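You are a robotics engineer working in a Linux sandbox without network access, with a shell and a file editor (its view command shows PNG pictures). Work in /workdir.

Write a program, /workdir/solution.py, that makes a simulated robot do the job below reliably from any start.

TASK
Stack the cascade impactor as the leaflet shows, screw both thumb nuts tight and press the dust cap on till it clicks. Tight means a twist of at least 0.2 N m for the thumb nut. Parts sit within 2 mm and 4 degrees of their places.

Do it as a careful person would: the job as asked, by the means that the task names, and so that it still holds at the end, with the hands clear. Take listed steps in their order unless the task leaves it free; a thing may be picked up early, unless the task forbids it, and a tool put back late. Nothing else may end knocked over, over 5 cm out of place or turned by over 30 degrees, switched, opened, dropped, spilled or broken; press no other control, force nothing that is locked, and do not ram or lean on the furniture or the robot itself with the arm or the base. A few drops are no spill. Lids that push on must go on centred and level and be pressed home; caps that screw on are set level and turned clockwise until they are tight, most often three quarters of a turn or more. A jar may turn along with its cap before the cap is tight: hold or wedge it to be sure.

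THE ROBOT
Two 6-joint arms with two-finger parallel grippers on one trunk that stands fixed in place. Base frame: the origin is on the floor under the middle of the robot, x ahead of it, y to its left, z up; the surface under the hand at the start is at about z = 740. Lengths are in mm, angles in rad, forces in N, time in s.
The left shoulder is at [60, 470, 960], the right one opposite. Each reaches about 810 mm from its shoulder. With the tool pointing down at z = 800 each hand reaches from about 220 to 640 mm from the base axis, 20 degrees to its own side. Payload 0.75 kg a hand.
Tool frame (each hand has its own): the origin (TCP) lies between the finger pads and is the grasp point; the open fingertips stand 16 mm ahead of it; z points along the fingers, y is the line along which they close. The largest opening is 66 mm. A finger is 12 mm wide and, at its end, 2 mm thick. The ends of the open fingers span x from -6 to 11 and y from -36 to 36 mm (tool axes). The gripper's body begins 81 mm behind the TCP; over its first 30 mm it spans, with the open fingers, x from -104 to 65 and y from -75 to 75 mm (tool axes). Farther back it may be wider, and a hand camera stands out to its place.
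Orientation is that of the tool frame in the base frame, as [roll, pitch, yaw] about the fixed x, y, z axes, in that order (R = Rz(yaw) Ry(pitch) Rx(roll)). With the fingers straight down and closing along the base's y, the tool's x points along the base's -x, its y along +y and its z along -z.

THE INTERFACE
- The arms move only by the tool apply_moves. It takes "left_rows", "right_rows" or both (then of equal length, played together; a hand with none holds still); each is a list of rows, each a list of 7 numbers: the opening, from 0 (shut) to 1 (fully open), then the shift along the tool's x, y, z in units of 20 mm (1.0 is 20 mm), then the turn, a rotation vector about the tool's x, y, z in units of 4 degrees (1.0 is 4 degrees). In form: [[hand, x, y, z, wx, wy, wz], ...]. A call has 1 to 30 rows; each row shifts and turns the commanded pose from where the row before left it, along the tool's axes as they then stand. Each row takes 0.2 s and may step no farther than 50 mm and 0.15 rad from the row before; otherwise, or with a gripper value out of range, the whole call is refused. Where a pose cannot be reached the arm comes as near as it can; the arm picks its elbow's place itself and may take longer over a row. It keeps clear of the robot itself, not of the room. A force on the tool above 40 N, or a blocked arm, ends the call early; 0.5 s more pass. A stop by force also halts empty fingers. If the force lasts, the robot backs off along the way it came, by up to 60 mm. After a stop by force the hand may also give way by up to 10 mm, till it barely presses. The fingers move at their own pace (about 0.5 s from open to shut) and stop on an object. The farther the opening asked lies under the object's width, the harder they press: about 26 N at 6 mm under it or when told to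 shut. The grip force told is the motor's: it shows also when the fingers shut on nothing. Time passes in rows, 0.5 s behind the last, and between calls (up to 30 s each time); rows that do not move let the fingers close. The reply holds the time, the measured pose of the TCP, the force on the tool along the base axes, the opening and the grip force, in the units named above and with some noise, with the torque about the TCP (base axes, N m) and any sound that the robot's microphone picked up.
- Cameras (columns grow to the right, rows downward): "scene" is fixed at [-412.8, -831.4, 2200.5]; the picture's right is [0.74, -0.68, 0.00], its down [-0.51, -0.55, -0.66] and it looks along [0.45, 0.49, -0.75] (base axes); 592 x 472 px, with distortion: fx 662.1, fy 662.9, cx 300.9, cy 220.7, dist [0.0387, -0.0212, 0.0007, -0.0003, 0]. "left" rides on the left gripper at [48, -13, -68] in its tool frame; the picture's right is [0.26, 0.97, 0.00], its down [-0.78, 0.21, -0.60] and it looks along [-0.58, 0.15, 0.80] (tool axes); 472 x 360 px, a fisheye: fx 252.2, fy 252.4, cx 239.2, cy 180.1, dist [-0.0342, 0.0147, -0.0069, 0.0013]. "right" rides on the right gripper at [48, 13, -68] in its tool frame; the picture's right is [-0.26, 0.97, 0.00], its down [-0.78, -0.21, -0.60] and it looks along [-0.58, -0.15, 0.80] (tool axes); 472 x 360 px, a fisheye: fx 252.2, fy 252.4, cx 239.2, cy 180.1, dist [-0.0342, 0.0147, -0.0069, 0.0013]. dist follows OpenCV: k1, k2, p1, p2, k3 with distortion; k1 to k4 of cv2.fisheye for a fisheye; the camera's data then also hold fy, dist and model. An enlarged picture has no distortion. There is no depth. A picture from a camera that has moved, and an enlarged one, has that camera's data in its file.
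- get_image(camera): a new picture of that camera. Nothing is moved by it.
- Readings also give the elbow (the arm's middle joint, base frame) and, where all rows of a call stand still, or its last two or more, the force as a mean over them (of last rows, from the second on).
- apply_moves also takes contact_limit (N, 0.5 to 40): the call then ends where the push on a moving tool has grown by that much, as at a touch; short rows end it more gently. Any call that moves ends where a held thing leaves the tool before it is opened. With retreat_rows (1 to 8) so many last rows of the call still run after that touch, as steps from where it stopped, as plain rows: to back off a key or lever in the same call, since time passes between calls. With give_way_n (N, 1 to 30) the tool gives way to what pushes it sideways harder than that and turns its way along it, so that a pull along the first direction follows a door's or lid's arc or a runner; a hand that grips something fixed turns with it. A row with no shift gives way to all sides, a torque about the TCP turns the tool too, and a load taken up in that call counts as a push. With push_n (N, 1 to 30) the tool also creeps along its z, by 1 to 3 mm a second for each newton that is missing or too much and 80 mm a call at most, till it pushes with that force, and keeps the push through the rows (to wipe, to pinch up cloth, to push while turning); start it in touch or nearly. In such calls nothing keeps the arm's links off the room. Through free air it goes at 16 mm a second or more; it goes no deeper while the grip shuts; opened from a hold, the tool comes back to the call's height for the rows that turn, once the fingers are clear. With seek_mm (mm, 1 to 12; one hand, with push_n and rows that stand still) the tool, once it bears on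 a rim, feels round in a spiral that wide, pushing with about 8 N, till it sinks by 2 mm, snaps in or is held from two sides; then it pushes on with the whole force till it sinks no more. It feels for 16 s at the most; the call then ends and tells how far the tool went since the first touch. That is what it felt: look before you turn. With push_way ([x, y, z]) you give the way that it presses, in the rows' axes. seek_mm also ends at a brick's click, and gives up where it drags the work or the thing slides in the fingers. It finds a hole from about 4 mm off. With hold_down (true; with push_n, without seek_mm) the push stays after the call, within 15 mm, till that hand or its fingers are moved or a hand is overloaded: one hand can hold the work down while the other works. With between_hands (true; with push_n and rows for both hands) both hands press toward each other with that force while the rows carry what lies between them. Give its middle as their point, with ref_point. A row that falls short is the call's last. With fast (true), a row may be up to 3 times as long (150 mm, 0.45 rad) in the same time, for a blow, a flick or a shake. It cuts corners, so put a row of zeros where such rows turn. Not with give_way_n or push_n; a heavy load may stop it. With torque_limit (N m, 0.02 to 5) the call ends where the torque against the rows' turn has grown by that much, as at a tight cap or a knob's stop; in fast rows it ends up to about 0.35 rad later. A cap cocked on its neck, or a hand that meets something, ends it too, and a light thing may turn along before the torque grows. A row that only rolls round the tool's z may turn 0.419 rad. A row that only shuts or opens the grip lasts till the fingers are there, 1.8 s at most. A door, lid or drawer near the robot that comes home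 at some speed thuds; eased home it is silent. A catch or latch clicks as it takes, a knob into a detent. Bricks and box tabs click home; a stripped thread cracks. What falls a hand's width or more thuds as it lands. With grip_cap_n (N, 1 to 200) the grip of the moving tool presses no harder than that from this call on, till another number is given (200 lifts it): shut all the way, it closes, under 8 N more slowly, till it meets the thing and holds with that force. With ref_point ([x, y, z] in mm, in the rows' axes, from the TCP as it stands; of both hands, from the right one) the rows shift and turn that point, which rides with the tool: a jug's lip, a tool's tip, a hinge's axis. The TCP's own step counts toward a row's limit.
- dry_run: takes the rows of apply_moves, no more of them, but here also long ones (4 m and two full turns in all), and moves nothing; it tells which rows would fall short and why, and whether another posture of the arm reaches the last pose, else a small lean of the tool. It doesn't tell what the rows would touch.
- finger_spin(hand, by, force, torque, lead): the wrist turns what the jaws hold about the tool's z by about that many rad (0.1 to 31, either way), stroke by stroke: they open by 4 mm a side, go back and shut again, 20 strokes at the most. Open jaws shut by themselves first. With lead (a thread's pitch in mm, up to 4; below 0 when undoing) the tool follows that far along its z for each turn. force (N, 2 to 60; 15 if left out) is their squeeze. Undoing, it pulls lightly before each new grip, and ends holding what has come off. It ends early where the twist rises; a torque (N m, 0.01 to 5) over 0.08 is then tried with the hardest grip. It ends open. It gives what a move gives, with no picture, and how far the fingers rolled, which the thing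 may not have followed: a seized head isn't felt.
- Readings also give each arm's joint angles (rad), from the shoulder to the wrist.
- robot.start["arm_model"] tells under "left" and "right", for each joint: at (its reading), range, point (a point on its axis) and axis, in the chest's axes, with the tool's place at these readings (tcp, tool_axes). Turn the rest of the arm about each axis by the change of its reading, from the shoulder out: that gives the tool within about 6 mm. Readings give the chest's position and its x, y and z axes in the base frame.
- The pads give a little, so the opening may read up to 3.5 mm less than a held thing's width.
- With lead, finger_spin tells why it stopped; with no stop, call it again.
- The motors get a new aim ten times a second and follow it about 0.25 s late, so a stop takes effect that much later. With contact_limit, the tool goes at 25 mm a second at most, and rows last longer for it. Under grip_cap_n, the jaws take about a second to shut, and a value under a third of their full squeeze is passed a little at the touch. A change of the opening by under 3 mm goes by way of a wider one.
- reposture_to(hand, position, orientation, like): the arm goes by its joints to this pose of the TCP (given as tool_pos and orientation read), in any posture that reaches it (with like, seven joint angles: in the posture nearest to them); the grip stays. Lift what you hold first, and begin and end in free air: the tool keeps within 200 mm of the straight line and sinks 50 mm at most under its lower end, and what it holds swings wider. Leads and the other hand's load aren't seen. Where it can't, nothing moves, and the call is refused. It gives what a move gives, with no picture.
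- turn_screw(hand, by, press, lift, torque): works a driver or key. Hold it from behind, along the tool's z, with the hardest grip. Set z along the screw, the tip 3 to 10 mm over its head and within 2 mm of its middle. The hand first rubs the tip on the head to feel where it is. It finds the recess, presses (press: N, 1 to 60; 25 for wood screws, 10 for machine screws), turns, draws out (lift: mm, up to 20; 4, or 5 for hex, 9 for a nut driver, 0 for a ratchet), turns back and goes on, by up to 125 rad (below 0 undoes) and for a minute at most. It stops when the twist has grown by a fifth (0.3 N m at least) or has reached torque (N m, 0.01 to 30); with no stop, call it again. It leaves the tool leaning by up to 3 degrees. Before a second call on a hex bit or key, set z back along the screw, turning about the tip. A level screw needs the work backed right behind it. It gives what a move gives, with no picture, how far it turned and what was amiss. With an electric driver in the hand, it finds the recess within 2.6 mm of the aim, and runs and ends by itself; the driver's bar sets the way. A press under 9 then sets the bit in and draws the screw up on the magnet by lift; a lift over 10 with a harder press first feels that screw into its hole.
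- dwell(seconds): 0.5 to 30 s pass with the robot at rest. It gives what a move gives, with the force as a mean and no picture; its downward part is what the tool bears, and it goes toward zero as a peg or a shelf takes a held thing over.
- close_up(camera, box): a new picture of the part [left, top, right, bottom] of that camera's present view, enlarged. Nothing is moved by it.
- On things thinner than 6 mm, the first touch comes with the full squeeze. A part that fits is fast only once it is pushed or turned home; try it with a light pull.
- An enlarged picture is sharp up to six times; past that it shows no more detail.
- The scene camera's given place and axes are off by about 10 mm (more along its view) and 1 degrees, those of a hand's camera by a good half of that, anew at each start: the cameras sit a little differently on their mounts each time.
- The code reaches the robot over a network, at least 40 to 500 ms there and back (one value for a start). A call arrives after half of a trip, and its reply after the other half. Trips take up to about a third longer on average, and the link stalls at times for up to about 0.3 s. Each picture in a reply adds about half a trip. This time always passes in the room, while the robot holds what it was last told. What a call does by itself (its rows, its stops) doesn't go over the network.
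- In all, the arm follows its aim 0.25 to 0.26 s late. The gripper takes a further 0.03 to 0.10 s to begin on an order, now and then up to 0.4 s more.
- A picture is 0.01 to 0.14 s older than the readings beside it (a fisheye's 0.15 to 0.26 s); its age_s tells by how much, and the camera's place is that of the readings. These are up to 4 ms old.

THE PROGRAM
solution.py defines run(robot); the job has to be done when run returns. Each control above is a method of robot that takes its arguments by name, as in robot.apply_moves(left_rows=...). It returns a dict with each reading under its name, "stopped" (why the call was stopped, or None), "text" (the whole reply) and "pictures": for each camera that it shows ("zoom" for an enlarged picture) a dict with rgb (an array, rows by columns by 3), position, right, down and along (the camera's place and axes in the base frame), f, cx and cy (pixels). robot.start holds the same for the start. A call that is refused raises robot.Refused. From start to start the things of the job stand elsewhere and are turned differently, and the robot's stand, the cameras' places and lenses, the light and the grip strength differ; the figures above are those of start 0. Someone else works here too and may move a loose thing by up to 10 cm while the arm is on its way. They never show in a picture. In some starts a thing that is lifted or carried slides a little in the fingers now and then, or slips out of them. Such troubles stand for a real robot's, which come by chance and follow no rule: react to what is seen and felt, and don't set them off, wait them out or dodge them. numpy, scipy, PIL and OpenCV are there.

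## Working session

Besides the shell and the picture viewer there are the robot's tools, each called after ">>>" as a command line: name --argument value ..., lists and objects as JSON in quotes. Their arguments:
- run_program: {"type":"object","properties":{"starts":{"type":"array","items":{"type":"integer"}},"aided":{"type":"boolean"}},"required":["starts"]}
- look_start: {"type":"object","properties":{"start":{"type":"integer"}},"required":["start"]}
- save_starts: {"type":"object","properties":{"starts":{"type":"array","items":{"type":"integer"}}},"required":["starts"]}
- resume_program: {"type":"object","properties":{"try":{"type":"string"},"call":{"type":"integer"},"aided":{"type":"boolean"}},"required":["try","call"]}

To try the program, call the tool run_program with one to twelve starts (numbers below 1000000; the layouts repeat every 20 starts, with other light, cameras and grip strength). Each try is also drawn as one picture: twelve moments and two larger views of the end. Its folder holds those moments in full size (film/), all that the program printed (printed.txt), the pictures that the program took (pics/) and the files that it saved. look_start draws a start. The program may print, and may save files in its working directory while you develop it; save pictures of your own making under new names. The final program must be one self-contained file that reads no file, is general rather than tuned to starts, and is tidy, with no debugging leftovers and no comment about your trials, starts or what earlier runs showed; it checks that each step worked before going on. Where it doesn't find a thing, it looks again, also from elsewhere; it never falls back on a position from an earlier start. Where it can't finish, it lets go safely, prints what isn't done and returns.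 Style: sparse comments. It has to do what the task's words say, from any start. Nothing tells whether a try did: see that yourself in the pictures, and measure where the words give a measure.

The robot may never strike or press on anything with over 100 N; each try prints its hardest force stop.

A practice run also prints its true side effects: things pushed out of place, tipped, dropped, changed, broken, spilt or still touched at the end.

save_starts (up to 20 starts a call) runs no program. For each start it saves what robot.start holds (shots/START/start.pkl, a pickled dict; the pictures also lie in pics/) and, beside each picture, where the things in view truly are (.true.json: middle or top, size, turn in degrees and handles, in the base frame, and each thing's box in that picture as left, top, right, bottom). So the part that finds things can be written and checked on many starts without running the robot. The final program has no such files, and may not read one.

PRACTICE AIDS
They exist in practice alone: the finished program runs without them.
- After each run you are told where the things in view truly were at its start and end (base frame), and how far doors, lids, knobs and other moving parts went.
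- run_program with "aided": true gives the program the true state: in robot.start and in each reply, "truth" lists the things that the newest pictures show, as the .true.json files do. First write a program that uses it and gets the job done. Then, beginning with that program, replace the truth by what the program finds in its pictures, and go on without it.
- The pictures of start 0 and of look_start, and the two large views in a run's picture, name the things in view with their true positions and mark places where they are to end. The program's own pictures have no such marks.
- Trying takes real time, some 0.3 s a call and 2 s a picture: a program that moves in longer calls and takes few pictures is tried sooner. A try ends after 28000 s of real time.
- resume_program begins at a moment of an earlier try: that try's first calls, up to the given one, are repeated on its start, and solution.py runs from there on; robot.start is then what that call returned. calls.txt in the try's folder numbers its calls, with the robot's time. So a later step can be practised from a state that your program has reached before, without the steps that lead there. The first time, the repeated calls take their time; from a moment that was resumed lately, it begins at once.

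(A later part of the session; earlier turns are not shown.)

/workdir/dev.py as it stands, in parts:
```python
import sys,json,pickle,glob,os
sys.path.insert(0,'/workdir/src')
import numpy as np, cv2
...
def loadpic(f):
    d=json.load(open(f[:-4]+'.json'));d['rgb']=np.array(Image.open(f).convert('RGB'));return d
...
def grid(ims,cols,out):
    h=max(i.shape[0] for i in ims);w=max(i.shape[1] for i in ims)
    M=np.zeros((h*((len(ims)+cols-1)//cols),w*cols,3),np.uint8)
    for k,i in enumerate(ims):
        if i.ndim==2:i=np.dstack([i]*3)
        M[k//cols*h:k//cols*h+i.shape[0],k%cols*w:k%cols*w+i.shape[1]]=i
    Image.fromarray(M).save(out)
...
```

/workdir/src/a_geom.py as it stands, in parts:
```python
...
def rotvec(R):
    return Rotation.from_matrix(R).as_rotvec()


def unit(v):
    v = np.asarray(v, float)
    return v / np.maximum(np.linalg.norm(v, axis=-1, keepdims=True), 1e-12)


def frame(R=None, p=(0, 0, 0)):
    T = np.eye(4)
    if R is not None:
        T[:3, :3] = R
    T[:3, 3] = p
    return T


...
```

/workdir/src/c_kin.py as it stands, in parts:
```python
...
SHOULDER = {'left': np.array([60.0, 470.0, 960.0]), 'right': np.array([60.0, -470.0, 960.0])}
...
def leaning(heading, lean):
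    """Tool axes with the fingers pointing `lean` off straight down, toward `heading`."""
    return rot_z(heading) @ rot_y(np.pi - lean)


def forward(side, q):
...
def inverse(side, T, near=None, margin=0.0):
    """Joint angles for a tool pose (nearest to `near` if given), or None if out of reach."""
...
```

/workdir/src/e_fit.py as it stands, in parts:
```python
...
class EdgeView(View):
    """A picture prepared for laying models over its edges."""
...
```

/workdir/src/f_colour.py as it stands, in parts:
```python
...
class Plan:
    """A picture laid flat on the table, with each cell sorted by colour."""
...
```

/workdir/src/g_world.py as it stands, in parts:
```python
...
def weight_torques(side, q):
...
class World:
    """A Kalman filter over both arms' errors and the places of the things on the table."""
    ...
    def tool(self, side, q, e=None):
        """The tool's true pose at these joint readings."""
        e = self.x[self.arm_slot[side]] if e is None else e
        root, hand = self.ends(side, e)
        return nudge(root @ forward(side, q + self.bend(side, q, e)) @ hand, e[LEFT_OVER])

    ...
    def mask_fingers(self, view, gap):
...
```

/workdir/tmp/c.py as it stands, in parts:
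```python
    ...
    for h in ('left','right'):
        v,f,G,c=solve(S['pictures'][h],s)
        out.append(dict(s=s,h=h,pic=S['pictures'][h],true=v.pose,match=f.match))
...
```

View /workdir/start0/pics/000_scene.png

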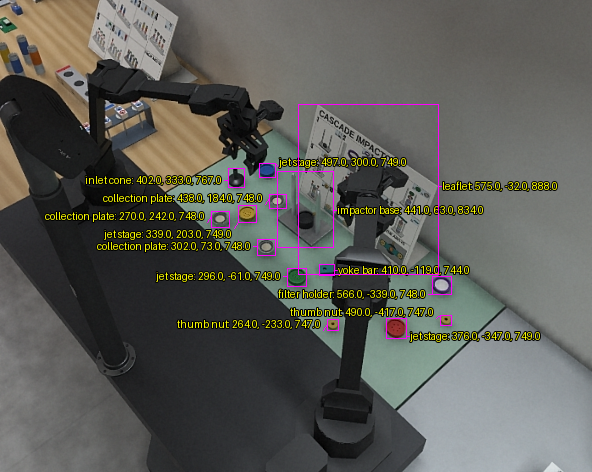

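View /workdir/start0/pics/000_right.png

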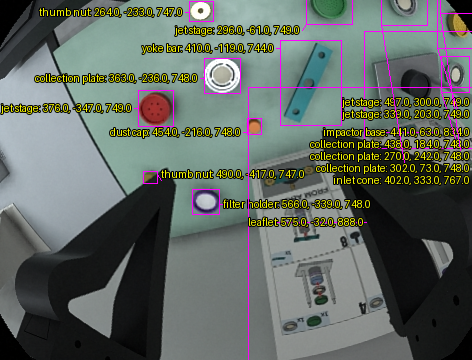

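```bash
cd /workdir && export OMP_NUM_THREADS=1 && cat > tmp/p.py <<'E'
import sys;sys.path.insert(0,'/workdir')
from dev import *
from g_world import *
rows=[];dq=[]
for run in ('005_start13','005_start18'):
    L=pickle.load(open(f'runs/{run}/log.pkl','rb'))
    for a,b in zip(L,L[1:]):
        h=b['h']
        c=np.array(b['r'][h+'_joint angles'])[[0,1,3,4,5,6]]*([-1,1,1,-1,1,-1] if h=='left' else 1)
        dq.append(np.r_[(c-b['q'])*1000,forward(h,c)[:3,3]-b['r'][h+'_tool_pos']])
        if a['h']!=b['h']:continue
        d=b['qc']-a['qc']
        rows.append((run,h,d,(b['qc']-b['q'])*1000,weight_torques(h,b['q'])))
print(np.mean(dq,0),np.std(dq,0))
for j in range(6):
  for s in (1,-1):
    out=[]
    for key in [None]+[(r,h) for r in ('005_start13','005_start18') for h in ('left','right')]:
        R=[r for r in rows if s*r[2][j]>0.04 and (key is None or r[:2]==key)]
        t=np.array([r[4][j] for r in R]);p=np.array([r[3][j] for r in R])
        A=np.c_[np.ones(len(t)),t];c=np.linalg.lstsq(A,p,rcond=None)[0]
        out.append(f'{c[0]:6.1f}{c[1]:+6.1f}t sd{np.std(p-A@c):4.1f}')
        if key is None: rng=(t.min().round(2),t.max().round(2))
    print(j,s,' | '.join(out),rng[0],rng[1])
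print(L[3]['r']['text'])
E
python3 tmp/p.py; python3 - <<'E'
import pickle
TR=pickle.load(open('/workdir/tmp/truth.pkl','rb'))
for s in range(20):
    b=[t for t in TR[s] if t['name']=='impactor base'][0];l=[t for t in TR[s] if t['name']=='leaflet'][0]
    print(s,b['centre'][:2],b['yaw'],l['centre'][:2],l['yaw'])
E
```

```text
[ 0.07  0.09  0.01  0.06  0.34  0.1  -0.08  0.01 -0.06] [0.72 0.91 1.08 1.28 1.12 1.41 0.29 0.26 0.29]
0 1    2.4  +0.0t sd 4.2 |    3.8  +0.0t sd 2.0 |    1.9  +0.0t sd 3.7 |    3.0  +0.0t sd 4.8 |    0.3  +0.0t sd 4.9 0.0 0.0
0 -1   -2.0  +0.0t sd 3.0 |    0.2  +0.0t sd 2.7 |   -2.7  +0.0t sd 2.3 |   -1.2  +0.0t sd 3.1 |   -3.1  +0.0t sd 2.9 0.0 0.0
1 1   11.2  -2.9t sd 3.9 |   16.1  -3.6t sd 4.2 |   21.1  -4.6t sd 2.9 |    7.6  -2.3t sd 1.5 |  -11.7  +0.9t sd 4.3 3.92 8.24
1 -1   -5.4  -3.7t sd 3.9 |  -11.1  -2.3t sd 2.7 |   -3.8  -4.1t sd 2.2 |   -7.2  -3.3t sd 3.0 |   -0.6  -4.9t sd 5.7 2.04 6.96
2 1   11.5  -4.0t sd 4.5 |   21.2  -7.4t sd 4.0 |    5.3  -2.4t sd 4.4 |   18.2  -5.8t sd 5.1 |    9.4  -3.1t sd 3.8 2.4 3.44
2 -1  -21.7  +3.3t sd 5.9 |  -87.6 +23.9t sd 5.8 |  -49.5 +13.3t sd 3.7 |   -0.5  -3.0t sd 2.7 |   28.8 -14.4t sd 2.3 2.69 3.48
3 1    2.5 -21.3t sd 3.5 |    1.1  -6.1t sd 3.0 |    1.9 -22.3t sd 2.0 |    3.3 -28.3t sd 4.1 |    2.6 -23.9t sd 3.9 -0.3 0.14
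3 -1   -2.5 -22.6t sd 3.2 |   -2.8 -16.7t sd 2.0 |   -1.3  +6.9t sd 1.9 |    0.5 -57.4t sd 3.5 |   -2.6  +2.0t sd 2.4 -0.13 0.23
4 1    2.8  -6.0t sd 4.3 |    3.3  -8.2t sd 4.4 |    4.2 +33.7t sd 3.0 |    3.5 -10.6t sd 3.3 |    1.2 -28.0t sd 4.8 -0.21 0.08
4 -1   -2.4 -14.7t sd 4.9 |   -3.8 -23.9t sd 2.5 |   -2.5  -9.0t sd 4.4 |   -0.3 -39.1t sd 3.3 |   -1.3 +39.7t sd 4.0 -0.18 0.25
5 1    4.6  -0.0t sd 4.0 |    4.7  -0.0t sd 3.0 |    2.9  +0.0t sd 3.8 |    6.7  -0.0t sd 3.2 |    4.4  +0.0t sd 4.9 -0.0 0.0
5 -1   -3.2  -0.0t sd 6.1 |   -1.3  -0.0t sd 1.7 |   -4.7  +0.0t sd 2.7 |   -0.7  +0.0t sd 9.7 |   -5.7  -0.0t sd 5.1 -0.0 0.0
time_s: 17.0
left_tool_pos: [305.8, 59.0, 1015.5]
left_orientation: [-3.077, -0.138, 1.332]
left_ft_force: [-2.7, 4.3, -0.8]
left_mean force: [-3.12, 5.01, -1.87]
left_ft_torque: [-0.09, 0.04, -0.05]
left_finger_gap: 0.0
left_finger_force: 25.9
left_joint angles: [1.052, 0.559, 0.0, 0.913, -0.051, 1.815, -0.763]
left_elbow: [164.0, 288.1, 1182.9]
right_tool_pos: [298.5, -399.6, 995.6]
right_orientation: [3.14, -0.021, -2.948]
right_ft_force: [1.7, 1.6, 0.4]
right_mean force: [1.94, 0.61, 0.16]
right_ft_torque: [0.06, 0.07, -0.03]
right_finger_gap: 65.9
right_finger_force: 0.0
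right_joint angles: [0.284, -0.325, 0.0, 2.124, 0.003, 1.363, 0.089]
right_elbow: [22.0, -481.1, 1263.1]
left joints allow a turn about the tool's z of: [2.269, -3.84]
chest position: [-0.0, 0.0, 960.1]
chest axes: [[1.0, 0.0, 0.0], [0.0, 1.0, 0.0], [0.0, 0.0, 1.0]]
0 [441.0, 63.0] -88.0 [575.0, -32.0] -89.0
1 [396.0, -98.0] -11.0 [583.0, -80.0] -90.0
2 [378.0, 24.0] -153.0 [533.0, 20.0] -90.0
3 [434.0, -97.0] -90.0 [586.0, -81.0] -89.0
4 [507.0, -69.0] -89.0 [683.0, -80.0] -90.0
5 [497.0, -2.0] -99.0 [640.0, 0.0] -90.0
6 [506.0, 61.0] 169.0 [683.0, -13.0] -91.0
7 [422.0, 72.0] -9.0 [574.0, 94.0] -90.0
8 [415.0, -28.0] 101.0 [583.0, 20.0] -90.0
9 [403.0, -23.0] 99.0 [583.0, -30.0] -90.0
10 [460.0, -80.0] -90.0 [624.0, -133.0] -92.0
11 [393.0, -24.0] -71.0 [583.0, -30.0] -90.0
12 [423.0, -27.0] 175.0 [583.0, -30.0] -90.0
13 [410.0, 20.0] -90.0 [583.0, 20.0] -90.0
14 [404.0, 26.0] -56.0 [583.0, -80.0] -90.0
15 [454.0, -31.0] -74.0 [634.0, 51.0] -90.0
16 [423.0, -100.0] 22.0 [619.0, -42.0] -86.0
17 [479.0, -62.0] -92.0 [640.0, -70.0] -90.0
18 [517.0, 1.0] -87.0 [683.0, 20.0] -90.0
19 [434.0, -11.0] -86.0 [633.0, 20.0] -90.0
```

```bash
cd /workdir && df -h /workdir /tmp | cat; ls runs/005_start13/pics | head -12; head -12 runs/005_start13/calls.txt | cut -c1-200; du -sh runs/005_start13/*; cat runs/005_start13/pics/$(ls runs/005_start13/pics | grep json | sed -n 5p)
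```

```text
Filesystem      Size  Used Avail Use% Mounted on
/dev/vda        252G  1.7G   80G   3% /
/dev/vda        252G  1.7G   80G   3% /
000_left.json
000_left.png
000_right.json
000_right.png
000_scene.json
000_scene.png
005_left.json
005_left.png
007_left.json
007_left.png
010_left.json
010_left.png
1 1.3 s reposture_to
2 3.2 s reposture_to
3 5.8 s apply_moves
4 5.8 s get_image
5 10.4 s apply_moves
6 10.5 s get_image
7 13.7 s apply_moves
8 13.8 s get_image
9 17.0 s apply_moves
10 17.1 s get_image
11 19.7 s apply_moves
12 19.8 s get_image
4.0K	runs/005_start13/calls.txt
2.2M	runs/005_start13/film
1.1M	runs/005_start13/film.png
9.0M	runs/005_start13/fing.pkl
30M	runs/005_start13/log.pkl
4.0K	runs/005_start13/out.txt
18M	runs/005_start13/pics
0	runs/005_start13/printed.txt
4.0K	runs/005_start13/solution.py
{"position": [409.6, 176.4, 1076.4], "right": [0.9814, 0.1911, -0.0183], "down": [0.1644, -0.7874, 0.5942], "along": [0.0991, -0.5861, -0.8042], "f": 252.2, "cx": 239.2, "cy": 180.1, "fy": 252.4, "dist": [-0.0342, 0.0147, -0.0069, 0.0013], "model": "fisheye", "age_s": 0.241}
```

```bash
cd /workdir && cat > src/h_arm.py <<'E'
from g_world import *

FULL_GAP = 66.0
ROW_SHIFT, ROW_TURN = 20.0, np.radians(4)


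class Setback(Exception):
    """A step did not go as planned."""


class Arm:
    """Moves one arm by joint readings, allowing for its sag and friction."""

    def __init__(self, side, robot, world):
        self.side, self.robot, self.world = side, robot, world
        self.opening = FULL_GAP
        self.trim = np.zeros((2, 6))
        self.load, self.grip = None, None
        self.read(robot.start)
        self.aim = self.q.copy()

    def read(self, reply):
        side = self.side
        told = frame(Rotation.from_euler('xyz', reply[side + '_orientation']).as_matrix(), reply[side + '_tool_pos'])
        coarse = np.array(reply[side + '_joint angles'])[[0, 1, 3, 4, 5, 6]]
        if side == 'left':
            coarse = coarse * [-1, 1, 1, -1, 1, -1]
        fine = inverse(side, told, coarse, -0.1)
        self.q = coarse if fine is None or np.abs(fine - coarse).max() > 0.02 else fine
        self.gap = reply[side + '_finger_gap']
        self.force, self.torque = np.array(reply[side + '_ft_force']), np.array(reply[side + '_ft_torque'])
        return reply

    @property
    def pose(self):
        return self.world.tool(self.side, self.q)

    def pull(self, q, way):
        """How far the aim must lie beyond q for each joint to get there moving this way (-1 to 1)."""
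        weight = weight_torques(self.side, q)
        middle = np.array([0, -2.5, -2, 0, 0, 0]) - np.array([0, 2.8, 1.5, 20, 15, 0]) * weight
        band = np.array([4.5, 7.5, 10, 6.5, 6, 7]) + np.array([0, 0.5, 0, 0, 0, 0]) * weight
        return (middle + way * band) / 1000 + self.trim[0] * (1 - way) / 2 + self.trim[1] * (1 + way) / 2

    def play(self, aims=(), rest=2, **options):
        rows, poses = [], [forward(self.side, q) for q in (self.aim, *aims)]
        for A, B in zip(poses, poses[1:]):
            step = inv(A) @ B
            rows.append(np.r_[self.opening / FULL_GAP, step[:3, 3] / ROW_SHIFT, rotvec(step[:3, :3]) / ROW_TURN].tolist())
        rows += [[self.opening / FULL_GAP] + [0.0] * 6] * rest
        self.aim = np.array((self.aim, *aims)[-1])
        for k in range(0, len(rows), 30):
            reply = self.read(self.robot.apply_moves(**{self.side + '_rows': rows[k:k + 30]}, **options))
            if reply['stopped']:
                self.aim = self.q + self.pull(self.q, 0)
                raise Setback(f"{self.side} arm stopped: {reply['stopped']}")
        return reply

    def reposture(self, q):
        T = forward(self.side, q)
        self.read(self.robot.reposture_to(hand=self.side, position=T[:3, 3].tolist(),
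                                          orientation=Rotation.from_matrix(T[:3, :3]).as_euler('xyz').tolist()))
        self.aim = q

    def follow(self, waypoints, pace=1.0):
        """Passes through joint readings, easing in and out."""
        route = np.array([self.q, *waypoints])
        lengths = [max(np.abs(b - a) @ [550, 550, 450, 300, 300, 250] / 2, 260 * np.abs(b - a).max(), 0.1)
                   for a, b in zip(route, route[1:])]
        marks = np.r_[0, np.cumsum(lengths)]
        count = int(marks[-1] / (20 * pace)) + 3
        speed = np.minimum(np.minimum(np.arange(count), np.arange(count)[::-1]) + 0.5, 3)
        run = np.cumsum(speed) / speed.sum() * marks[-1]
        self.play([q + self.pull(q, 0) for q in np.stack([np.interp(run, marks, joint) for joint in route.T], 1)])

    def look(self):
        view = EdgeView(self.robot.get_image(camera=self.side)['pictures'][self.side])
        view.side, view.q, view.gap = self.side, self.q, self.gap
        return view
E
cat > harness.py <<'E'
import pickle,time
class Logged:
    def __init__(self,robot):
        self._r=robot;self.start=robot.start;self.Refused=robot.Refused;self.n=0;self._f=open('log.pkl','wb')
        self._put(dict(n=0,name='start',kw={},r=dict(robot.start)))
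    def _put(self,d):
        d['wall']=time.time();pickle.dump(d,self._f);self._f.flush()
    def __getattr__(self,name):
        if name.startswith('_'):raise AttributeError(name)
        fn=getattr(self._r,name)
        def call(**kw):
            r=fn(**kw);self.n+=1
            self._put(dict(n=self.n,name=name,kw=kw,r=dict(r)))
            return r
        return call
def readlog(d):
    out=[]
    with open(d+'/log.pkl','rb') as f:
        while 1:
            try:out.append(pickle.load(f))
            except (EOFError,pickle.UnpicklingError):return out
E
cat > tmp/cov.py <<'E'
import sys;sys.path.insert(0,'/workdir')
from dev import *
from h_arm import *
W=World()
def survey(side):
    s=1 if side=='left' else -1
    return [frame(leaning(-s*h,l),(x,s*y,z)) for x,y,z,h,l in
      [(300,400,1000,0.1,-0.35),(420,380,1000,0.0,-0.1),(400,200,1020,0.3,-0.15),(290,200,1000,0.4,-0.35),(300,30,1020,0.6,-0.35),(380,60,1030,0.9,-0.1)]]
ims=[]
for side in SHOULDER:
    pic=loadpic(f'shots/0/pics/000_{side}.png')
    tot=0
    for T in survey(side):
        print(side,inverse(side,T))
        v=EdgeView(pic);v.side=side;v.pose=T@W.mount[side];W.mask_fingers(v,66)
        p=Plan(v);tot=tot+p.seen.astype(int)
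        if side=='left':ims.append((p.seen[::-1,::-1]*255).astype(np.uint8))
    ims.append((tot[::-1,::-1]*42).astype(np.uint8))
for i in ims: cv2.rectangle(i,(int((640-430)/2),int((780-650)/2)),(int((640+500)/2),int((780-185)/2)),128,1)
grid([cv2.resize(i,None,fx=.6,fy=.6) for i in ims],2,'tmp/a.png')
E
OMP_NUM_THREADS=1 python3 tmp/cov.py
```

```text
left [-0.24 -0.11  1.94 -0.05  1.66 -0.14]
left [-0.23  0.12  1.62 -0.02  1.49 -0.23]
left [-0.65  0.36  1.21 -0.05  1.71 -0.35]
left [-0.79  0.21  1.53 -0.13  1.72 -0.39]
left None
left [-0.91  0.82  0.38 -0.    2.04 -0.01]
right [ 0.24 -0.11  1.94  0.05  1.66  0.14]
right [0.23 0.12 1.62 0.02 1.49 0.23]
right [0.65 0.36 1.21 0.05 1.71 0.35]
right [0.79 0.21 1.53 0.13 1.72 0.39]
right None
right [0.91 0.82 0.38 0.   2.04 0.01]
```

View /workdir/tmp/a.png

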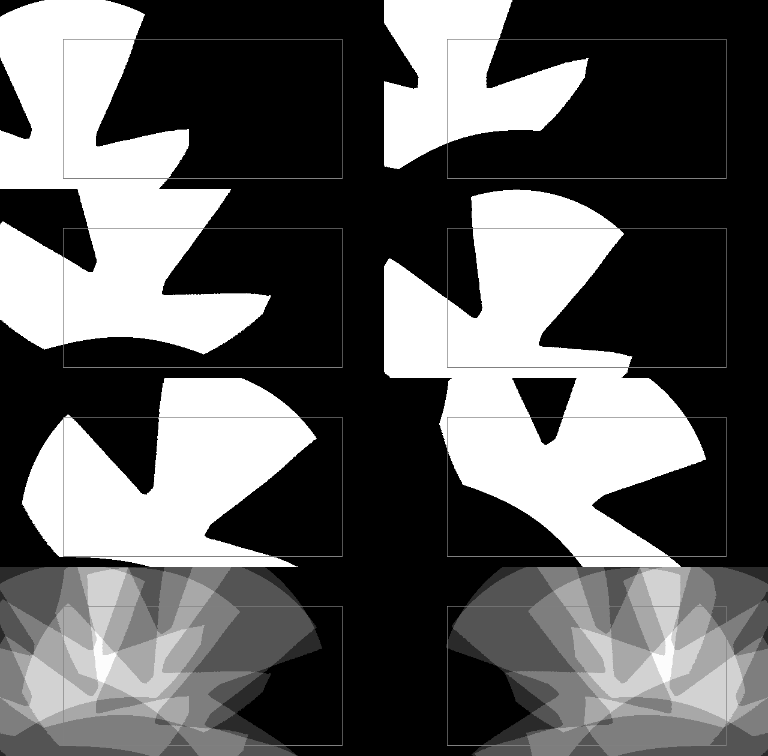

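```bash
cd /workdir && sed -i 's/\[(300,400,1000.*\]\]/[(380,440,1000,1.5,-0.45),(420,330,1000,1.2,-0.3),(300,300,1000,1.6,-0.3),(410,170,1010,1.4,-0.2),(310,120,1010,1.6,-0.15),(360,30,1020,1.5,0.0)]]/' tmp/cov.py && OMP_NUM_THREADS=1 python3 tmp/cov.py
```

```text
left [-0.34 -0.01  1.85  0.41  1.5   1.08]
left [-0.47  0.25  1.47  0.2   1.65  0.72]
left [-0.77 -0.07  1.88  0.22  1.53  0.8 ]
left [-0.76  0.48  1.06  0.12  1.76  0.65]
left [-0.99  0.33  1.29  0.09  1.64  0.61]
left [-0.97  0.71  0.62 -0.    1.81  0.53]
right [ 0.34 -0.01  1.85 -0.41  1.5  -1.08]
right [ 0.47  0.25  1.47 -0.2   1.65 -0.72]
right [ 0.77 -0.07  1.88 -0.22  1.53 -0.8 ]
right [ 0.76  0.48  1.06 -0.12  1.76 -0.65]
right [ 0.99  0.33  1.29 -0.09  1.64 -0.61]
right [ 0.97  0.71  0.62  0.    1.81 -0.53]
```

View /workdir/tmp/a.png

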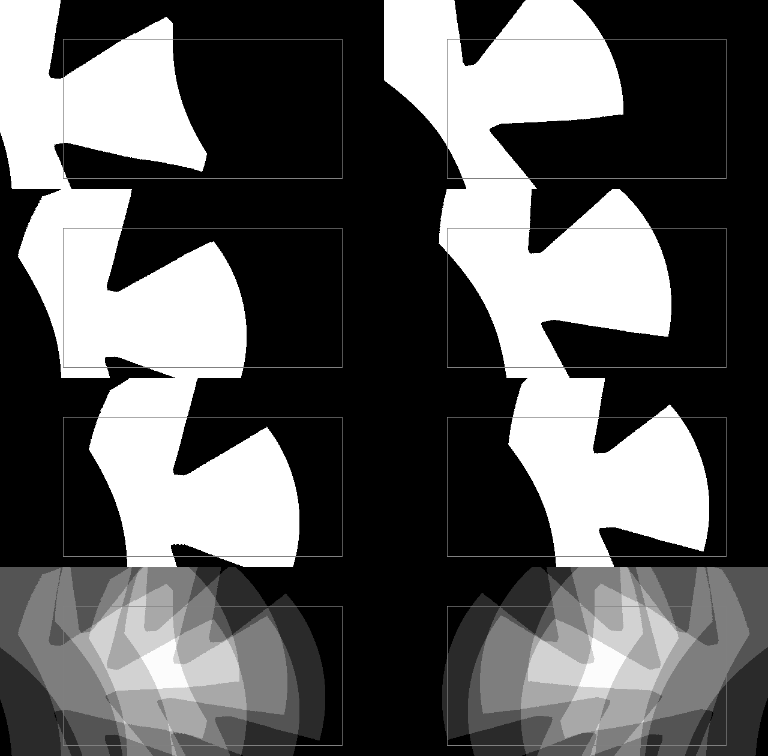

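```bash
cd /workdir && cat > solution.py <<'E'
import sys;sys.path[:0]=['/workdir/src','/workdir']
from harness import *
from h_arm import *
def survey(side):
    s=1 if side=='left' else -1
    return [frame(leaning(-s*h,l),(x,s*y,z)) for x,y,z,h,l in
      [(380,440,1000,1.5,-0.45),(420,330,1000,1.2,-0.3),(300,300,1000,1.6,-0.3),(410,170,1010,1.4,-0.2),(310,120,1010,1.6,-0.15),(360,30,1020,1.5,0.0)]]
def run(robot):
    robot=Logged(robot);W=World();rng=np.random.default_rng(int(robot.start['left_tool_pos'][0]*10))
    arms={s:Arm(s,robot,W) for s in SHOULDER}
    park={side:inverse(side,frame(leaning(-s*0.6,-0.2),(300,s*420,1010))) for side,s in(('left',1),('right',-1))}
    for a in arms.values():a.reposture(park[a.side])
    V=[];G=[]
    for a in arms.values():
        for T in survey(a.side):
            a.follow([inverse(a.side,T)],1.5);v=a.look();V.append((a.side,a.q,a.gap,robot.n))
        a.follow([park[a.side]],1.5)
    pickle.dump(V,open('views.pkl','wb'))
    for a in arms.values():
        s=1 if a.side=='left' else -1
        T0=frame(leaning(-s*rng.uniform(0,1.3),0.78),(rng.uniform(330,430),s*rng.uniform(260,380),rng.uniform(880,940)))
        a.follow([inverse(a.side,T0)])
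        for k in range(14):
            size=[20,1,0.5,5,1,2,0.5][k%7]
            goal=inverse(a.side,frame(T0[:3,:3],T0[:3,3]+size*unit(rng.normal(size=3))),a.q) if size>=20 else a.q+rng.normal(size=6)*size*0.002
            change=goal-a.q;way=np.sign(change);q0=a.q.copy();a0=a.aim.copy()
            n=int(size/4)+2
            t=1-(1-np.linspace(0,1,n+1))**2
            a.play([q+a.pull(q,way) for q in q0+t[:,None]*change],rest=1)
            G.append(dict(side=a.side,q0=q0,goal=goal,q=a.q.copy(),aim=a.aim.copy(),a0=a0,size=size))
        a.follow([park[a.side]],1.5)
    pickle.dump(G,open('glide.pkl','wb'))
E
```

```text
(no output)
```

>>> run_program --starts '[20,21,22,23,24,25,26,27,28,29]' --aided true

```text
start 20: the program ran to its end; ended at 141 s after 65 calls; force stops 0; side effects: none; picture: runs/006_start20/film.png
truly, at the start (base frame, mm): impactor base middle [441.0, 63.0, 834.0], turned -88.0 degrees; filter holder middle [566.0, -339.0, 748.0], turned -139.0 degrees; collection plate middle [363.0, -236.0, 748.0], turned 32.0 degrees; jet stage middle [497.0, 300.0, 749.0], turned -19.0 degrees; collection plate middle [438.0, 184.0, 748.0], turned -95.0 degrees; jet stage middle [296.0, -61.0, 749.0], turned -5.0 degrees; collection plate middle [270.0, 242.0, 748.0], turned -176.0 degrees; jet stage middle [339.0, 203.0, 749.0], turned -87.0 degrees; collection plate middle [302.0, 73.0, 748.0], turned 170.0 degrees; jet stage middle [376.0, -347.0, 749.0], turned 7.0 degrees; inlet cone middle [402.0, 333.0, 767.0], turned -3.0 degrees; yoke bar middle [410.0, -119.0, 744.0], turned -37.0 degrees; thumb nut middle [490.0, -417.0, 747.0], turned 107.0 degrees; thumb nut middle [264.0, -233.0, 747.0], turned 155.0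 degrees; dust cap middle [454.0, -216.0, 748.0], turned 80.0 degrees; leaflet middle [575.0, -32.0, 888.0], turned -89.0 degrees
truly, at the end (base frame, mm): impactor base middle [441.0, 63.0, 834.0], turned -88.0 degrees; filter holder middle [566.0, -339.0, 748.0], turned -139.0 degrees; collection plate middle [363.0, -236.0, 748.0], turned 32.0 degrees; jet stage middle [497.0, 300.0, 749.0], turned -19.0 degrees; collection plate middle [438.0, 184.0, 748.0], turned -95.0 degrees; jet stage middle [296.0, -61.0, 749.0], turned -5.0 degrees; collection plate middle [270.0, 242.0, 748.0], turned -176.0 degrees; jet stage middle [339.0, 203.0, 749.0], turned -87.0 degrees; collection plate middle [302.0, 73.0, 748.0], turned 170.0 degrees; jet stage middle [376.0, -347.0, 749.0], turned 7.0 degrees; inlet cone middle [402.0, 333.0, 767.0], turned -3.0 degrees; yoke bar middle [410.0, -119.0, 744.0], turned -37.0 degrees; thumb nut middle [490.0, -417.0, 747.0], turned 107.0 degrees; thumb nut middle [264.0, -233.0, 747.0], turned 155.0 degrees; dust cap middle [454.0, -216.0, 748.0], turned 80.0 degrees; head stand middle [235.0, 720.0, 788.0], turned 0.0 degrees

start 21: the program ran to its end; ended at 151 s after 66 calls; force stops 0; side effects: none; picture: runs/006_start21/film.png
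truly, at the start (base frame, mm): impactor base middle [396.0, -98.0, 834.0], turned -11.0 degrees; filter holder middle [250.0, -470.0, 748.0], turned 11.0 degrees; collection plate middle [432.0, -286.0, 748.0], turned 88.0 degrees; jet stage middle [480.0, 32.0, 749.0], turned 177.0 degrees; collection plate middle [264.0, 7.0, 748.0], turned 65.0 degrees; jet stage middle [413.0, -213.0, 749.0], turned 15.0 degrees; collection plate middle [267.0, 216.0, 748.0], turned 90.0 degrees; jet stage middle [443.0, 203.0, 749.0], turned -60.0 degrees; collection plate middle [400.0, 29.0, 748.0], turned 110.0 degrees; jet stage middle [538.0, -387.0, 749.0], turned -119.0 degrees; inlet cone middle [405.0, 124.0, 767.0], turned -95.0 degrees; yoke bar middle [259.0, -122.0, 744.0], turned 94.0 degrees; thumb nut middle [307.0, -221.0, 747.0], turned -169.0 degrees; thumb nut middle [299.0, -318.0, 747.0], turned -39.0 degrees; dust cap middle [467.0, -345.0, 748.0], turned -145.0 degrees; leaflet middle [583.0, -80.0, 888.0], turned -90.0 degrees
truly, at the end (base frame, mm): impactor base middle [396.0, -98.0, 834.0], turned -11.0 degrees; filter holder middle [250.0, -470.0, 748.0], turned 11.0 degrees; collection plate middle [432.0, -286.0, 748.0], turned 88.0 degrees; jet stage middle [480.0, 32.0, 749.0], turned 177.0 degrees; collection plate middle [264.0, 7.0, 748.0], turned 65.0 degrees; jet stage middle [413.0, -213.0, 749.0], turned 15.0 degrees; collection plate middle [267.0, 216.0, 748.0], turned 90.0 degrees; jet stage middle [443.0, 203.0, 749.0], turned -60.0 degrees; collection plate middle [400.0, 29.0, 748.0], turned 110.0 degrees; jet stage middle [538.0, -387.0, 749.0], turned -119.0 degrees; inlet cone middle [405.0, 124.0, 767.0], turned -95.0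 degrees; yoke bar middle [259.0, -122.0, 744.0], turned 94.0 degrees; thumb nut middle [307.0, -221.0, 747.0], turned -169.0 degrees; thumb nut middle [299.0, -318.0, 747.0], turned -39.0 degrees; dust cap middle [467.0, -345.0, 748.0], turned -145.0 degrees; impinger head middle [322.0, 670.0, 803.0], turned -90.0 degrees

start 22: the program ran to its end; ended at 153 s after 65 calls; force stops 0; side effects: none; picture: runs/006_start22/film.png
truly, at the start (base frame, mm): impactor base middle [378.0, 24.0, 834.0], turned -153.0 degrees; filter holder middle [209.0, -167.0, 748.0], turned -61.0 degrees; collection plate middle [233.0, -289.0, 748.0], turned -90.0 degrees; jet stage middle [360.0, 392.0, 749.0], turned -71.0 degrees; collection plate middle [366.0, 300.0, 748.0], turned -166.0 degrees; jet stage middle [376.0, -346.0, 749.0], turned -100.0 degrees; collection plate middle [343.0, 196.0, 748.0], turned -93.0 degrees; jet stage middle [276.0, 325.0, 749.0], turned 89.0 degrees; collection plate middle [235.0, 184.0, 748.0], turned 152.0 degrees; jet stage middle [333.0, -159.0, 749.0], turned 44.0 degrees; inlet cone middle [491.0, 274.0, 767.0], turned 176.0 degrees; yoke bar middle [234.0, 67.0, 744.0], turned 62.0 degrees; thumb nut middle [378.0, -238.0, 747.0], turned -138.0 degrees; thumb nut middle [444.0, -242.0, 747.0], turned -144.0 degrees; dust cap middle [277.0, -87.0, 748.0], turned -70.0 degrees; leaflet middle [533.0, 20.0, 888.0], turned -90.0 degrees
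truly, at the end (base frame, mm): impactor base middle [378.0, 24.0, 834.0], turned -153.0 degrees; filter holder middle [209.0, -167.0, 748.0], turned -61.0 degrees; collection plate middle [233.0, -289.0, 748.0], turned -90.0 degrees; jet stage middle [360.0, 392.0, 749.0], turned -71.0 degrees; collection plate middle [366.0, 300.0, 748.0], turned -166.0 degrees; jet stage middle [376.0, -346.0, 749.0], turned -100.0 degrees; collection plate middle [343.0, 196.0, 748.0], turned -93.0 degrees; jet stage middle [276.0, 325.0, 749.0], turned 89.0 degrees; collection plate middle [235.0, 184.0, 748.0], turned 152.0 degrees; jet stage middle [333.0, -159.0, 749.0], turned 44.0 degrees; inlet cone middle [491.0, 274.0, 767.0], turned 176.0 degrees; yoke bar middle [234.0, 67.0, 744.0], turned 62.0 degrees; thumb nut middle [378.0, -238.0, 747.0], turned -138.0 degrees; thumb nut middle [444.0, -242.0, 747.0], turned -144.0 degrees; dust cap middle [277.0, -87.0, 748.0], turned -70.0 degrees; impinger head middle [272.0, 770.0, 803.0], turned -90.0 degrees

start 23: the program ran to its end; ended at 138 s after 65 calls; force stops 0; side effects: none; picture: runs/006_start23/film.png
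truly, at the start (base frame, mm): impactor base middle [434.0, -97.0, 834.0], turned -90.0 degrees; filter holder middle [401.0, -299.0, 748.0], turned -162.0 degrees; collection plate middle [428.0, 25.0, 748.0], turned -83.0 degrees; jet stage middle [537.0, 184.0, 749.0], turned -93.0 degrees; collection plate middle [332.0, -31.0, 748.0], turned -97.0 degrees; jet stage middle [366.0, -460.0, 749.0], turned 37.0 degrees; collection plate middle [431.0, 161.0, 748.0], turned -117.0 degrees; jet stage middle [307.0, 269.0, 749.0], turned 5.0 degrees; collection plate middle [258.0, 61.0, 748.0], turned -5.0 degrees; jet stage middle [313.0, -179.0, 749.0], turned -157.0 degrees; inlet cone middle [296.0, 146.0, 767.0], turned 85.0 degrees; yoke bar middle [254.0, -52.0, 744.0], turned -85.0 degrees; thumb nut middle [542.0, -341.0, 747.0], turned -9.0 degrees; thumb nut middle [336.0, -252.0, 747.0], turned 65.0 degrees; dust cap middle [487.0, -236.0, 748.0], turned -111.0 degrees; leaflet middle [586.0, -81.0, 888.0], turned -89.0 degrees
truly, at the end (base frame, mm): impactor base middle [434.0, -97.0, 834.0], turned -90.0 degrees; filter holder middle [401.0, -299.0, 748.0], turned -162.0 degrees; collection plate middle [428.0, 25.0, 748.0], turned -83.0 degrees; jet stage middle [537.0, 184.0, 749.0], turned -93.0 degrees; collection plate middle [332.0, -31.0, 748.0], turned -97.0 degrees; jet stage middle [366.0, -460.0, 749.0], turned 37.0 degrees; collection plate middle [431.0, 161.0, 748.0], turned -117.0 degrees; jet stage middle [307.0, 269.0, 749.0], turned 5.0 degrees; collection plate middle [258.0, 61.0, 748.0], turned -5.0 degrees; jet stage middle [313.0, -179.0, 749.0], turned -157.0 degrees; inlet cone middle [296.0, 146.0, 767.0], turned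 85.0 degrees; yoke bar middle [254.0, -52.0, 744.0], turned -85.0 degrees; thumb nut middle [542.0, -341.0, 747.0], turned -9.0 degrees; thumb nut middle [336.0, -252.0, 747.0], turned 65.0 degrees; dust cap middle [487.0, -236.0, 748.0], turned -111.0 degrees

start 24: the program ran to its end; ended at 137 s after 65 calls; force stops 0; side effects: none; picture: runs/006_start24/film.png
truly, at the start (base frame, mm): impactor base middle [507.0, -69.0, 834.0], turned -89.0 degrees; filter holder middle [563.0, -395.0, 748.0], turned 64.0 degrees; collection plate middle [400.0, -458.0, 748.0], turned 67.0 degrees; jet stage middle [448.0, 159.0, 749.0], turned 168.0 degrees; collection plate middle [550.0, 165.0, 748.0], turned 79.0 degrees; jet stage middle [397.0, -143.0, 749.0], turned 53.0 degrees; collection plate middle [622.0, 214.0, 748.0], turned 3.0 degrees; jet stage middle [448.0, 278.0, 749.0], turned 117.0 degrees; collection plate middle [523.0, 90.0, 748.0], turned 89.0 degrees; jet stage middle [573.0, -190.0, 749.0], turned -92.0 degrees; inlet cone middle [441.0, 76.0, 767.0], turned 80.0 degrees; yoke bar middle [362.0, 15.0, 744.0], turned 69.0 degrees; thumb nut middle [525.0, -275.0, 747.0], turned 61.0 degrees; thumb nut middle [513.0, -196.0, 747.0], turned 28.0 degrees; dust cap middle [426.0, -325.0, 748.0], turned 31.0 degrees; leaflet middle [683.0, -80.0, 888.0], turned -90.0 degrees
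truly, at the end (base frame, mm): impactor base middle [507.0, -69.0, 834.0], turned -89.0 degrees; filter holder middle [563.0, -395.0, 748.0], turned 64.0 degrees; collection plate middle [400.0, -458.0, 748.0], turned 67.0 degrees; jet stage middle [448.0, 159.0, 749.0], turned 168.0 degrees; collection plate middle [550.0, 165.0, 748.0], turned 79.0 degrees; jet stage middle [397.0, -143.0, 749.0], turned 53.0 degrees; collection plate middle [622.0, 214.0, 748.0], turned 3.0 degrees; jet stage middle [448.0, 278.0, 749.0], turned 117.0 degrees; collection plate middle [523.0, 90.0, 748.0], turned 89.0 degrees; jet stage middle [573.0, -190.0, 749.0], turned -92.0 degrees; inlet cone middle [441.0, 76.0, 767.0], turned 80.0 degrees; yoke bar middle [362.0, 15.0, 744.0], turned 69.0 degrees; thumb nut middle [525.0, -275.0, 747.0], turned 61.0 degrees; thumb nut middle [513.0, -196.0, 747.0], turned 28.0 degrees; dust cap middle [426.0, -325.0, 748.0], turned 31.0 degrees; head stand middle [335.0, 670.0, 788.0], turned 0.0 degrees

start 25: the program ran to its end; ended at 136 s after 65 calls; force stops 0; side effects: none; picture: runs/006_start25/film.png
truly, at the start (base frame, mm): impactor base middle [497.0, -2.0, 834.0], turned -99.0 degrees; filter holder middle [517.0, -155.0, 748.0], turned -103.0 degrees; collection plate middle [332.0, -165.0, 748.0], turned 16.0 degrees; jet stage middle [540.0, 382.0, 749.0], turned 95.0 degrees; collection plate middle [511.0, 275.0, 748.0], turned 114.0 degrees; jet stage middle [403.0, -270.0, 749.0], turned -24.0 degrees; collection plate middle [385.0, -85.0, 748.0], turned -16.0 degrees; jet stage middle [432.0, 378.0, 749.0], turned -173.0 degrees; collection plate middle [342.0, 234.0, 748.0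], turned 49.0 degrees; jet stage middle [317.0, -303.0, 749.0], turned 48.0 degrees; inlet cone middle [529.0, 166.0, 767.0], turned 77.0 degrees; yoke bar middle [359.0, 72.0, 744.0], turned 27.0 degrees; thumb nut middle [406.0, -355.0, 747.0], turned 160.0 degrees; thumb nut middle [422.0, -165.0, 747.0], turned -12.0 degrees; dust cap middle [476.0, -322.0, 748.0], turned 96.0 degrees; leaflet middle [640.0, 0.0, 888.0], turned -90.0 degrees
truly, at the end (base frame, mm): impactor base middle [497.0, -2.0, 834.0], turned -99.0 degrees; filter holder middle [517.0, -155.0, 748.0], turned -103.0 degrees; collection plate middle [332.0, -165.0, 748.0], turned 16.0 degrees; jet stage middle [540.0, 382.0, 749.0], turned 95.0 degrees; collection plate middle [511.0, 275.0, 748.0], turned 114.0 degrees; jet stage middle [403.0, -270.0, 749.0], turned -24.0 degrees; collection plate middle [385.0, -85.0, 748.0], turned -16.0 degrees; jet stage middle [432.0, 378.0, 749.0], turned -173.0 degrees; collection plate middle [342.0, 234.0, 748.0], turned 49.0 degrees; jet stage middle [317.0, -303.0, 749.0], turned 48.0 degrees; inlet cone middle [529.0, 166.0, 767.0], turned 77.0 degrees; yoke bar middle [359.0, 72.0, 744.0], turned 27.0 degrees; thumb nut middle [406.0, -355.0, 747.0], turned 160.0 degrees; thumb nut middle [422.0, -165.0, 747.0], turned -12.0 degrees; dust cap middle [476.0, -322.0, 748.0], turned 96.0 degrees

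start 26: the program ran to its end; ended at 152 s after 65 calls; force stops 0; side effects: none; picture: runs/006_start26/film.png
truly, at the start (base frame, mm): impactor base middle [506.0, 61.0, 834.0], turned 169.0 degrees; filter holder middle [459.0, -369.0, 748.0], turned 17.0 degrees; collection plate middle [495.0, -170.0, 748.0], turned 101.0 degrees; jet stage middle [680.0, 280.0, 749.0], turned 151.0 degrees; collection plate middle [568.0, 311.0, 748.0], turned 113.0 degrees; jet stage middle [363.0, -210.0, 749.0], turned 31.0 degrees; collection plate middle [381.0, 124.0, 748.0], turned -76.0 degrees; jet stage middle [502.0, 224.0, 749.0], turned -63.0 degrees; collection plate middle [378.0, 230.0, 748.0], turned 175.0 degrees; jet stage middle [360.0, -380.0, 749.0], turned 11.0 degrees; inlet cone middle [424.0, 310.0, 767.0], turned -102.0 degrees; yoke bar middle [391.0, 15.0, 744.0], turned -88.0 degrees; thumb nut middle [489.0, -280.0, 747.0], turned -106.0 degrees; thumb nut middle [587.0, -351.0, 747.0], turned -54.0 degrees; dust cap middle [578.0, -119.0, 748.0], turned 103.0 degrees; leaflet middle [683.0, -13.0, 888.0], turned -91.0 degrees
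truly, at the end (base frame, mm): impactor base middle [506.0, 61.0, 834.0], turned 169.0 degrees; filter holder middle [459.0, -369.0, 748.0], turned 17.0 degrees; collection plate middle [495.0, -170.0, 748.0], turned 101.0 degrees; jet stage middle [680.0, 280.0, 749.0], turned 151.0 degrees; collection plate middle [568.0, 311.0, 748.0], turned 113.0 degrees; jet stage middle [363.0, -210.0, 749.0], turned 31.0 degrees; collection plate middle [381.0, 124.0, 748.0], turned -76.0 degrees; jet stage middle [502.0, 224.0, 749.0], turned -63.0 degrees; collection plate middle [378.0, 230.0, 748.0], turned 175.0 degrees; jet stage middle [360.0, -380.0, 749.0], turned 11.0 degrees; inlet cone middle [424.0, 310.0, 767.0], turned -102.0 degrees; yoke bar middle [391.0, 15.0, 744.0], turned -88.0 degrees; thumb nut middle [489.0, -280.0, 747.0], turned -106.0 degrees; thumb nut middle [587.0, -351.0, 747.0], turned -54.0 degrees; dust cap middle [578.0, -119.0, 748.0], turned 103.0 degrees; impinger head middle [306.0, 720.0, 803.0], turned -90.0 degrees

start 27: the program ran to its end; ended at 157 s after 64 calls; force stops 0; side effects: none; picture: runs/006_start27/film.png
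truly, at the start (base frame, mm): impactor base middle [422.0, 72.0, 834.0], turned -9.0 degrees; filter holder middle [405.0, -168.0, 748.0], turned -96.0 degrees; collection plate middle [449.0, -53.0, 748.0], turned -163.0 degrees; jet stage middle [426.0, 292.0, 749.0], turned 49.0 degrees; collection plate middle [455.0, 396.0, 748.0], turned -30.0 degrees; jet stage middle [412.0, -285.0, 749.0], turned 165.0 degrees; collection plate middle [353.0, 419.0, 748.0], turned -87.0 degrees; jet stage middle [420.0, 209.0, 749.0], turned -173.0 degrees; collection plate middle [345.0, 213.0, 748.0], turned 170.0 degrees; jet stage middle [509.0, -257.0, 749.0], turned 41.0 degrees; inlet cone middle [282.0, 296.0, 767.0], turned -127.0 degrees; yoke bar middle [252.0, 95.0, 744.0], turned -93.0 degrees; thumb nut middle [341.0, -184.0, 747.0], turned -125.0 degrees; thumb nut middle [274.0, -227.0, 747.0], turned -143.0 degrees; dust cap middle [372.0, -76.0, 748.0], turned 70.0 degrees; leaflet middle [574.0, 94.0, 888.0], turned -90.0 degrees
truly, at the end (base frame, mm): impactor base middle [422.0, 72.0, 834.0], turned -9.0 degrees; filter holder middle [405.0, -168.0, 748.0], turned -96.0 degrees; collection plate middle [449.0, -53.0, 748.0], turned -163.0 degrees; jet stage middle [426.0, 292.0, 749.0], turned 49.0 degrees; collection plate middle [455.0, 396.0, 748.0], turned -30.0 degrees; jet stage middle [412.0, -285.0, 749.0], turned 165.0 degrees; collection plate middle [353.0, 419.0, 748.0], turned -87.0 degrees; jet stage middle [420.0, 209.0, 749.0], turned -173.0 degrees; collection plate middle [345.0, 213.0, 748.0], turned 170.0 degrees; jet stage middle [509.0, -257.0, 749.0], turned 41.0 degrees; inlet cone middle [282.0, 296.0, 767.0], turned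 -127.0 degrees; yoke bar middle [252.0, 95.0, 744.0], turned -93.0 degrees; thumb nut middle [341.0, -184.0, 747.0], turned -125.0 degrees; thumb nut middle [274.0, -227.0, 747.0], turned -143.0 degrees; dust cap middle [372.0, -76.0, 748.0], turned 70.0 degrees; leaflet middle [574.0, 94.0, 888.0], turned -90.0 degrees

start 28: the program ran to its end; ended at 160 s after 65 calls; force stops 0; side effects: none; picture: runs/006_start28/film.png
truly, at the start (base frame, mm): impactor base middle [415.0, -28.0, 834.0], turned 101.0 degrees; filter holder middle [582.0, -264.0, 748.0], turned -49.0 degrees; collection plate middle [482.0, -192.0, 748.0], turned -89.0 degrees; jet stage middle [554.0, 347.0, 749.0], turned -34.0 degrees; collection plate middle [457.0, 369.0, 748.0], turned 92.0 degrees; jet stage middle [328.0, -239.0, 749.0], turned 82.0 degrees; collection plate middle [368.0, 131.0, 748.0], turned 20.0 degrees; jet stage middle [334.0, 300.0, 749.0], turned -100.0 degrees; collection plate middle [284.0, 121.0, 748.0], turned 151.0 degrees; jet stage middle [409.0, -191.0, 749.0], turned 157.0 degrees; inlet cone middle [482.0, 193.0, 767.0], turned -89.0 degrees; yoke bar middle [302.0, 2.0, 744.0], turned -106.0 degrees; thumb nut middle [253.0, -321.0, 747.0], turned -164.0 degrees; thumb nut middle [335.0, -144.0, 747.0], turned 68.0 degrees; dust cap middle [457.0, -386.0, 748.0], turned 154.0 degrees; leaflet middle [583.0, 20.0, 888.0], turned -90.0 degrees
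truly, at the end (base frame, mm): impactor base middle [415.0, -28.0, 834.0], turned 101.0 degrees; filter holder middle [582.0, -264.0, 748.0], turned -49.0 degrees; collection plate middle [482.0, -192.0, 748.0], turned -89.0 degrees; jet stage middle [554.0, 347.0, 749.0], turned -34.0 degrees; collection plate middle [457.0, 369.0, 748.0], turned 92.0 degrees; jet stage middle [328.0, -239.0, 749.0], turned 82.0 degrees; collection plate middle [368.0, 131.0, 748.0], turned 20.0 degrees; jet stage middle [334.0, 300.0, 749.0], turned -100.0 degrees; collection plate middle [284.0, 121.0, 748.0], turned 151.0 degrees; jet stage middle [409.0, -191.0, 749.0], turned 157.0 degrees; inlet cone middle [482.0, 193.0, 767.0], turned -89.0 degrees; yoke bar middle [302.0, 2.0, 744.0], turned -106.0 degrees; thumb nut middle [253.0, -321.0, 747.0], turned -164.0 degrees; thumb nut middle [335.0, -144.0, 747.0], turned 68.0 degrees; dust cap middle [457.0, -386.0, 748.0], turned 154.0 degrees

start 29: the program ran to its end; ended at 153 s after 65 calls; force stops 0; side effects: none; picture: runs/006_start29/film.png
truly, at the start (base frame, mm): impactor base middle [403.0, -23.0, 834.0], turned 99.0 degrees; filter holder middle [418.0, -409.0, 748.0], turned -99.0 degrees; collection plate middle [301.0, -298.0, 748.0], turned -72.0 degrees; jet stage middle [505.0, 287.0, 749.0], turned -154.0 degrees; collection plate middle [450.0, 178.0, 748.0], turned 16.0 degrees; jet stage middle [307.0, -205.0, 749.0], turned -166.0 degrees; collection plate middle [395.0, 99.0, 748.0], turned -94.0 degrees; jet stage middle [377.0, 266.0, 749.0], turned -59.0 degrees; collection plate middle [281.0, 32.0, 748.0], turned -119.0 degrees; jet stage middle [387.0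, -221.0, 749.0], turned 3.0 degrees; inlet cone middle [471.0, -196.0, 767.0], turned 5.0 degrees; yoke bar middle [288.0, -85.0, 744.0], turned -122.0 degrees; thumb nut middle [387.0, -322.0, 747.0], turned 166.0 degrees; thumb nut middle [463.0, -268.0, 747.0], turned 116.0 degrees; dust cap middle [436.0, -140.0, 748.0], turned -169.0 degrees; leaflet middle [583.0, -30.0, 888.0], turned -90.0 degrees
truly, at the end (base frame, mm): impactor base middle [403.0, -23.0, 834.0], turned 99.0 degrees; filter holder middle [418.0, -409.0, 748.0], turned -99.0 degrees; collection plate middle [301.0, -298.0, 748.0], turned -72.0 degrees; jet stage middle [505.0, 287.0, 749.0], turned -154.0 degrees; collection plate middle [450.0, 178.0, 748.0], turned 16.0 degrees; jet stage middle [307.0, -205.0, 749.0], turned -166.0 degrees; collection plate middle [395.0, 99.0, 748.0], turned -94.0 degrees; jet stage middle [377.0, 266.0, 749.0], turned -59.0 degrees; collection plate middle [281.0, 32.0, 748.0], turned -119.0 degrees; jet stage middle [387.0, -221.0, 749.0], turned 3.0 degrees; inlet cone middle [471.0, -196.0, 767.0], turned 5.0 degrees; yoke bar middle [288.0, -85.0, 744.0], turned -122.0 degrees; thumb nut middle [387.0, -322.0, 747.0], turned 166.0 degrees; thumb nut middle [463.0, -268.0, 747.0], turned 116.0 degrees; dust cap middle [436.0, -140.0, 748.0], turned -169.0 degrees; impinger head middle [322.0, 720.0, 803.0], turned -90.0 degrees
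```

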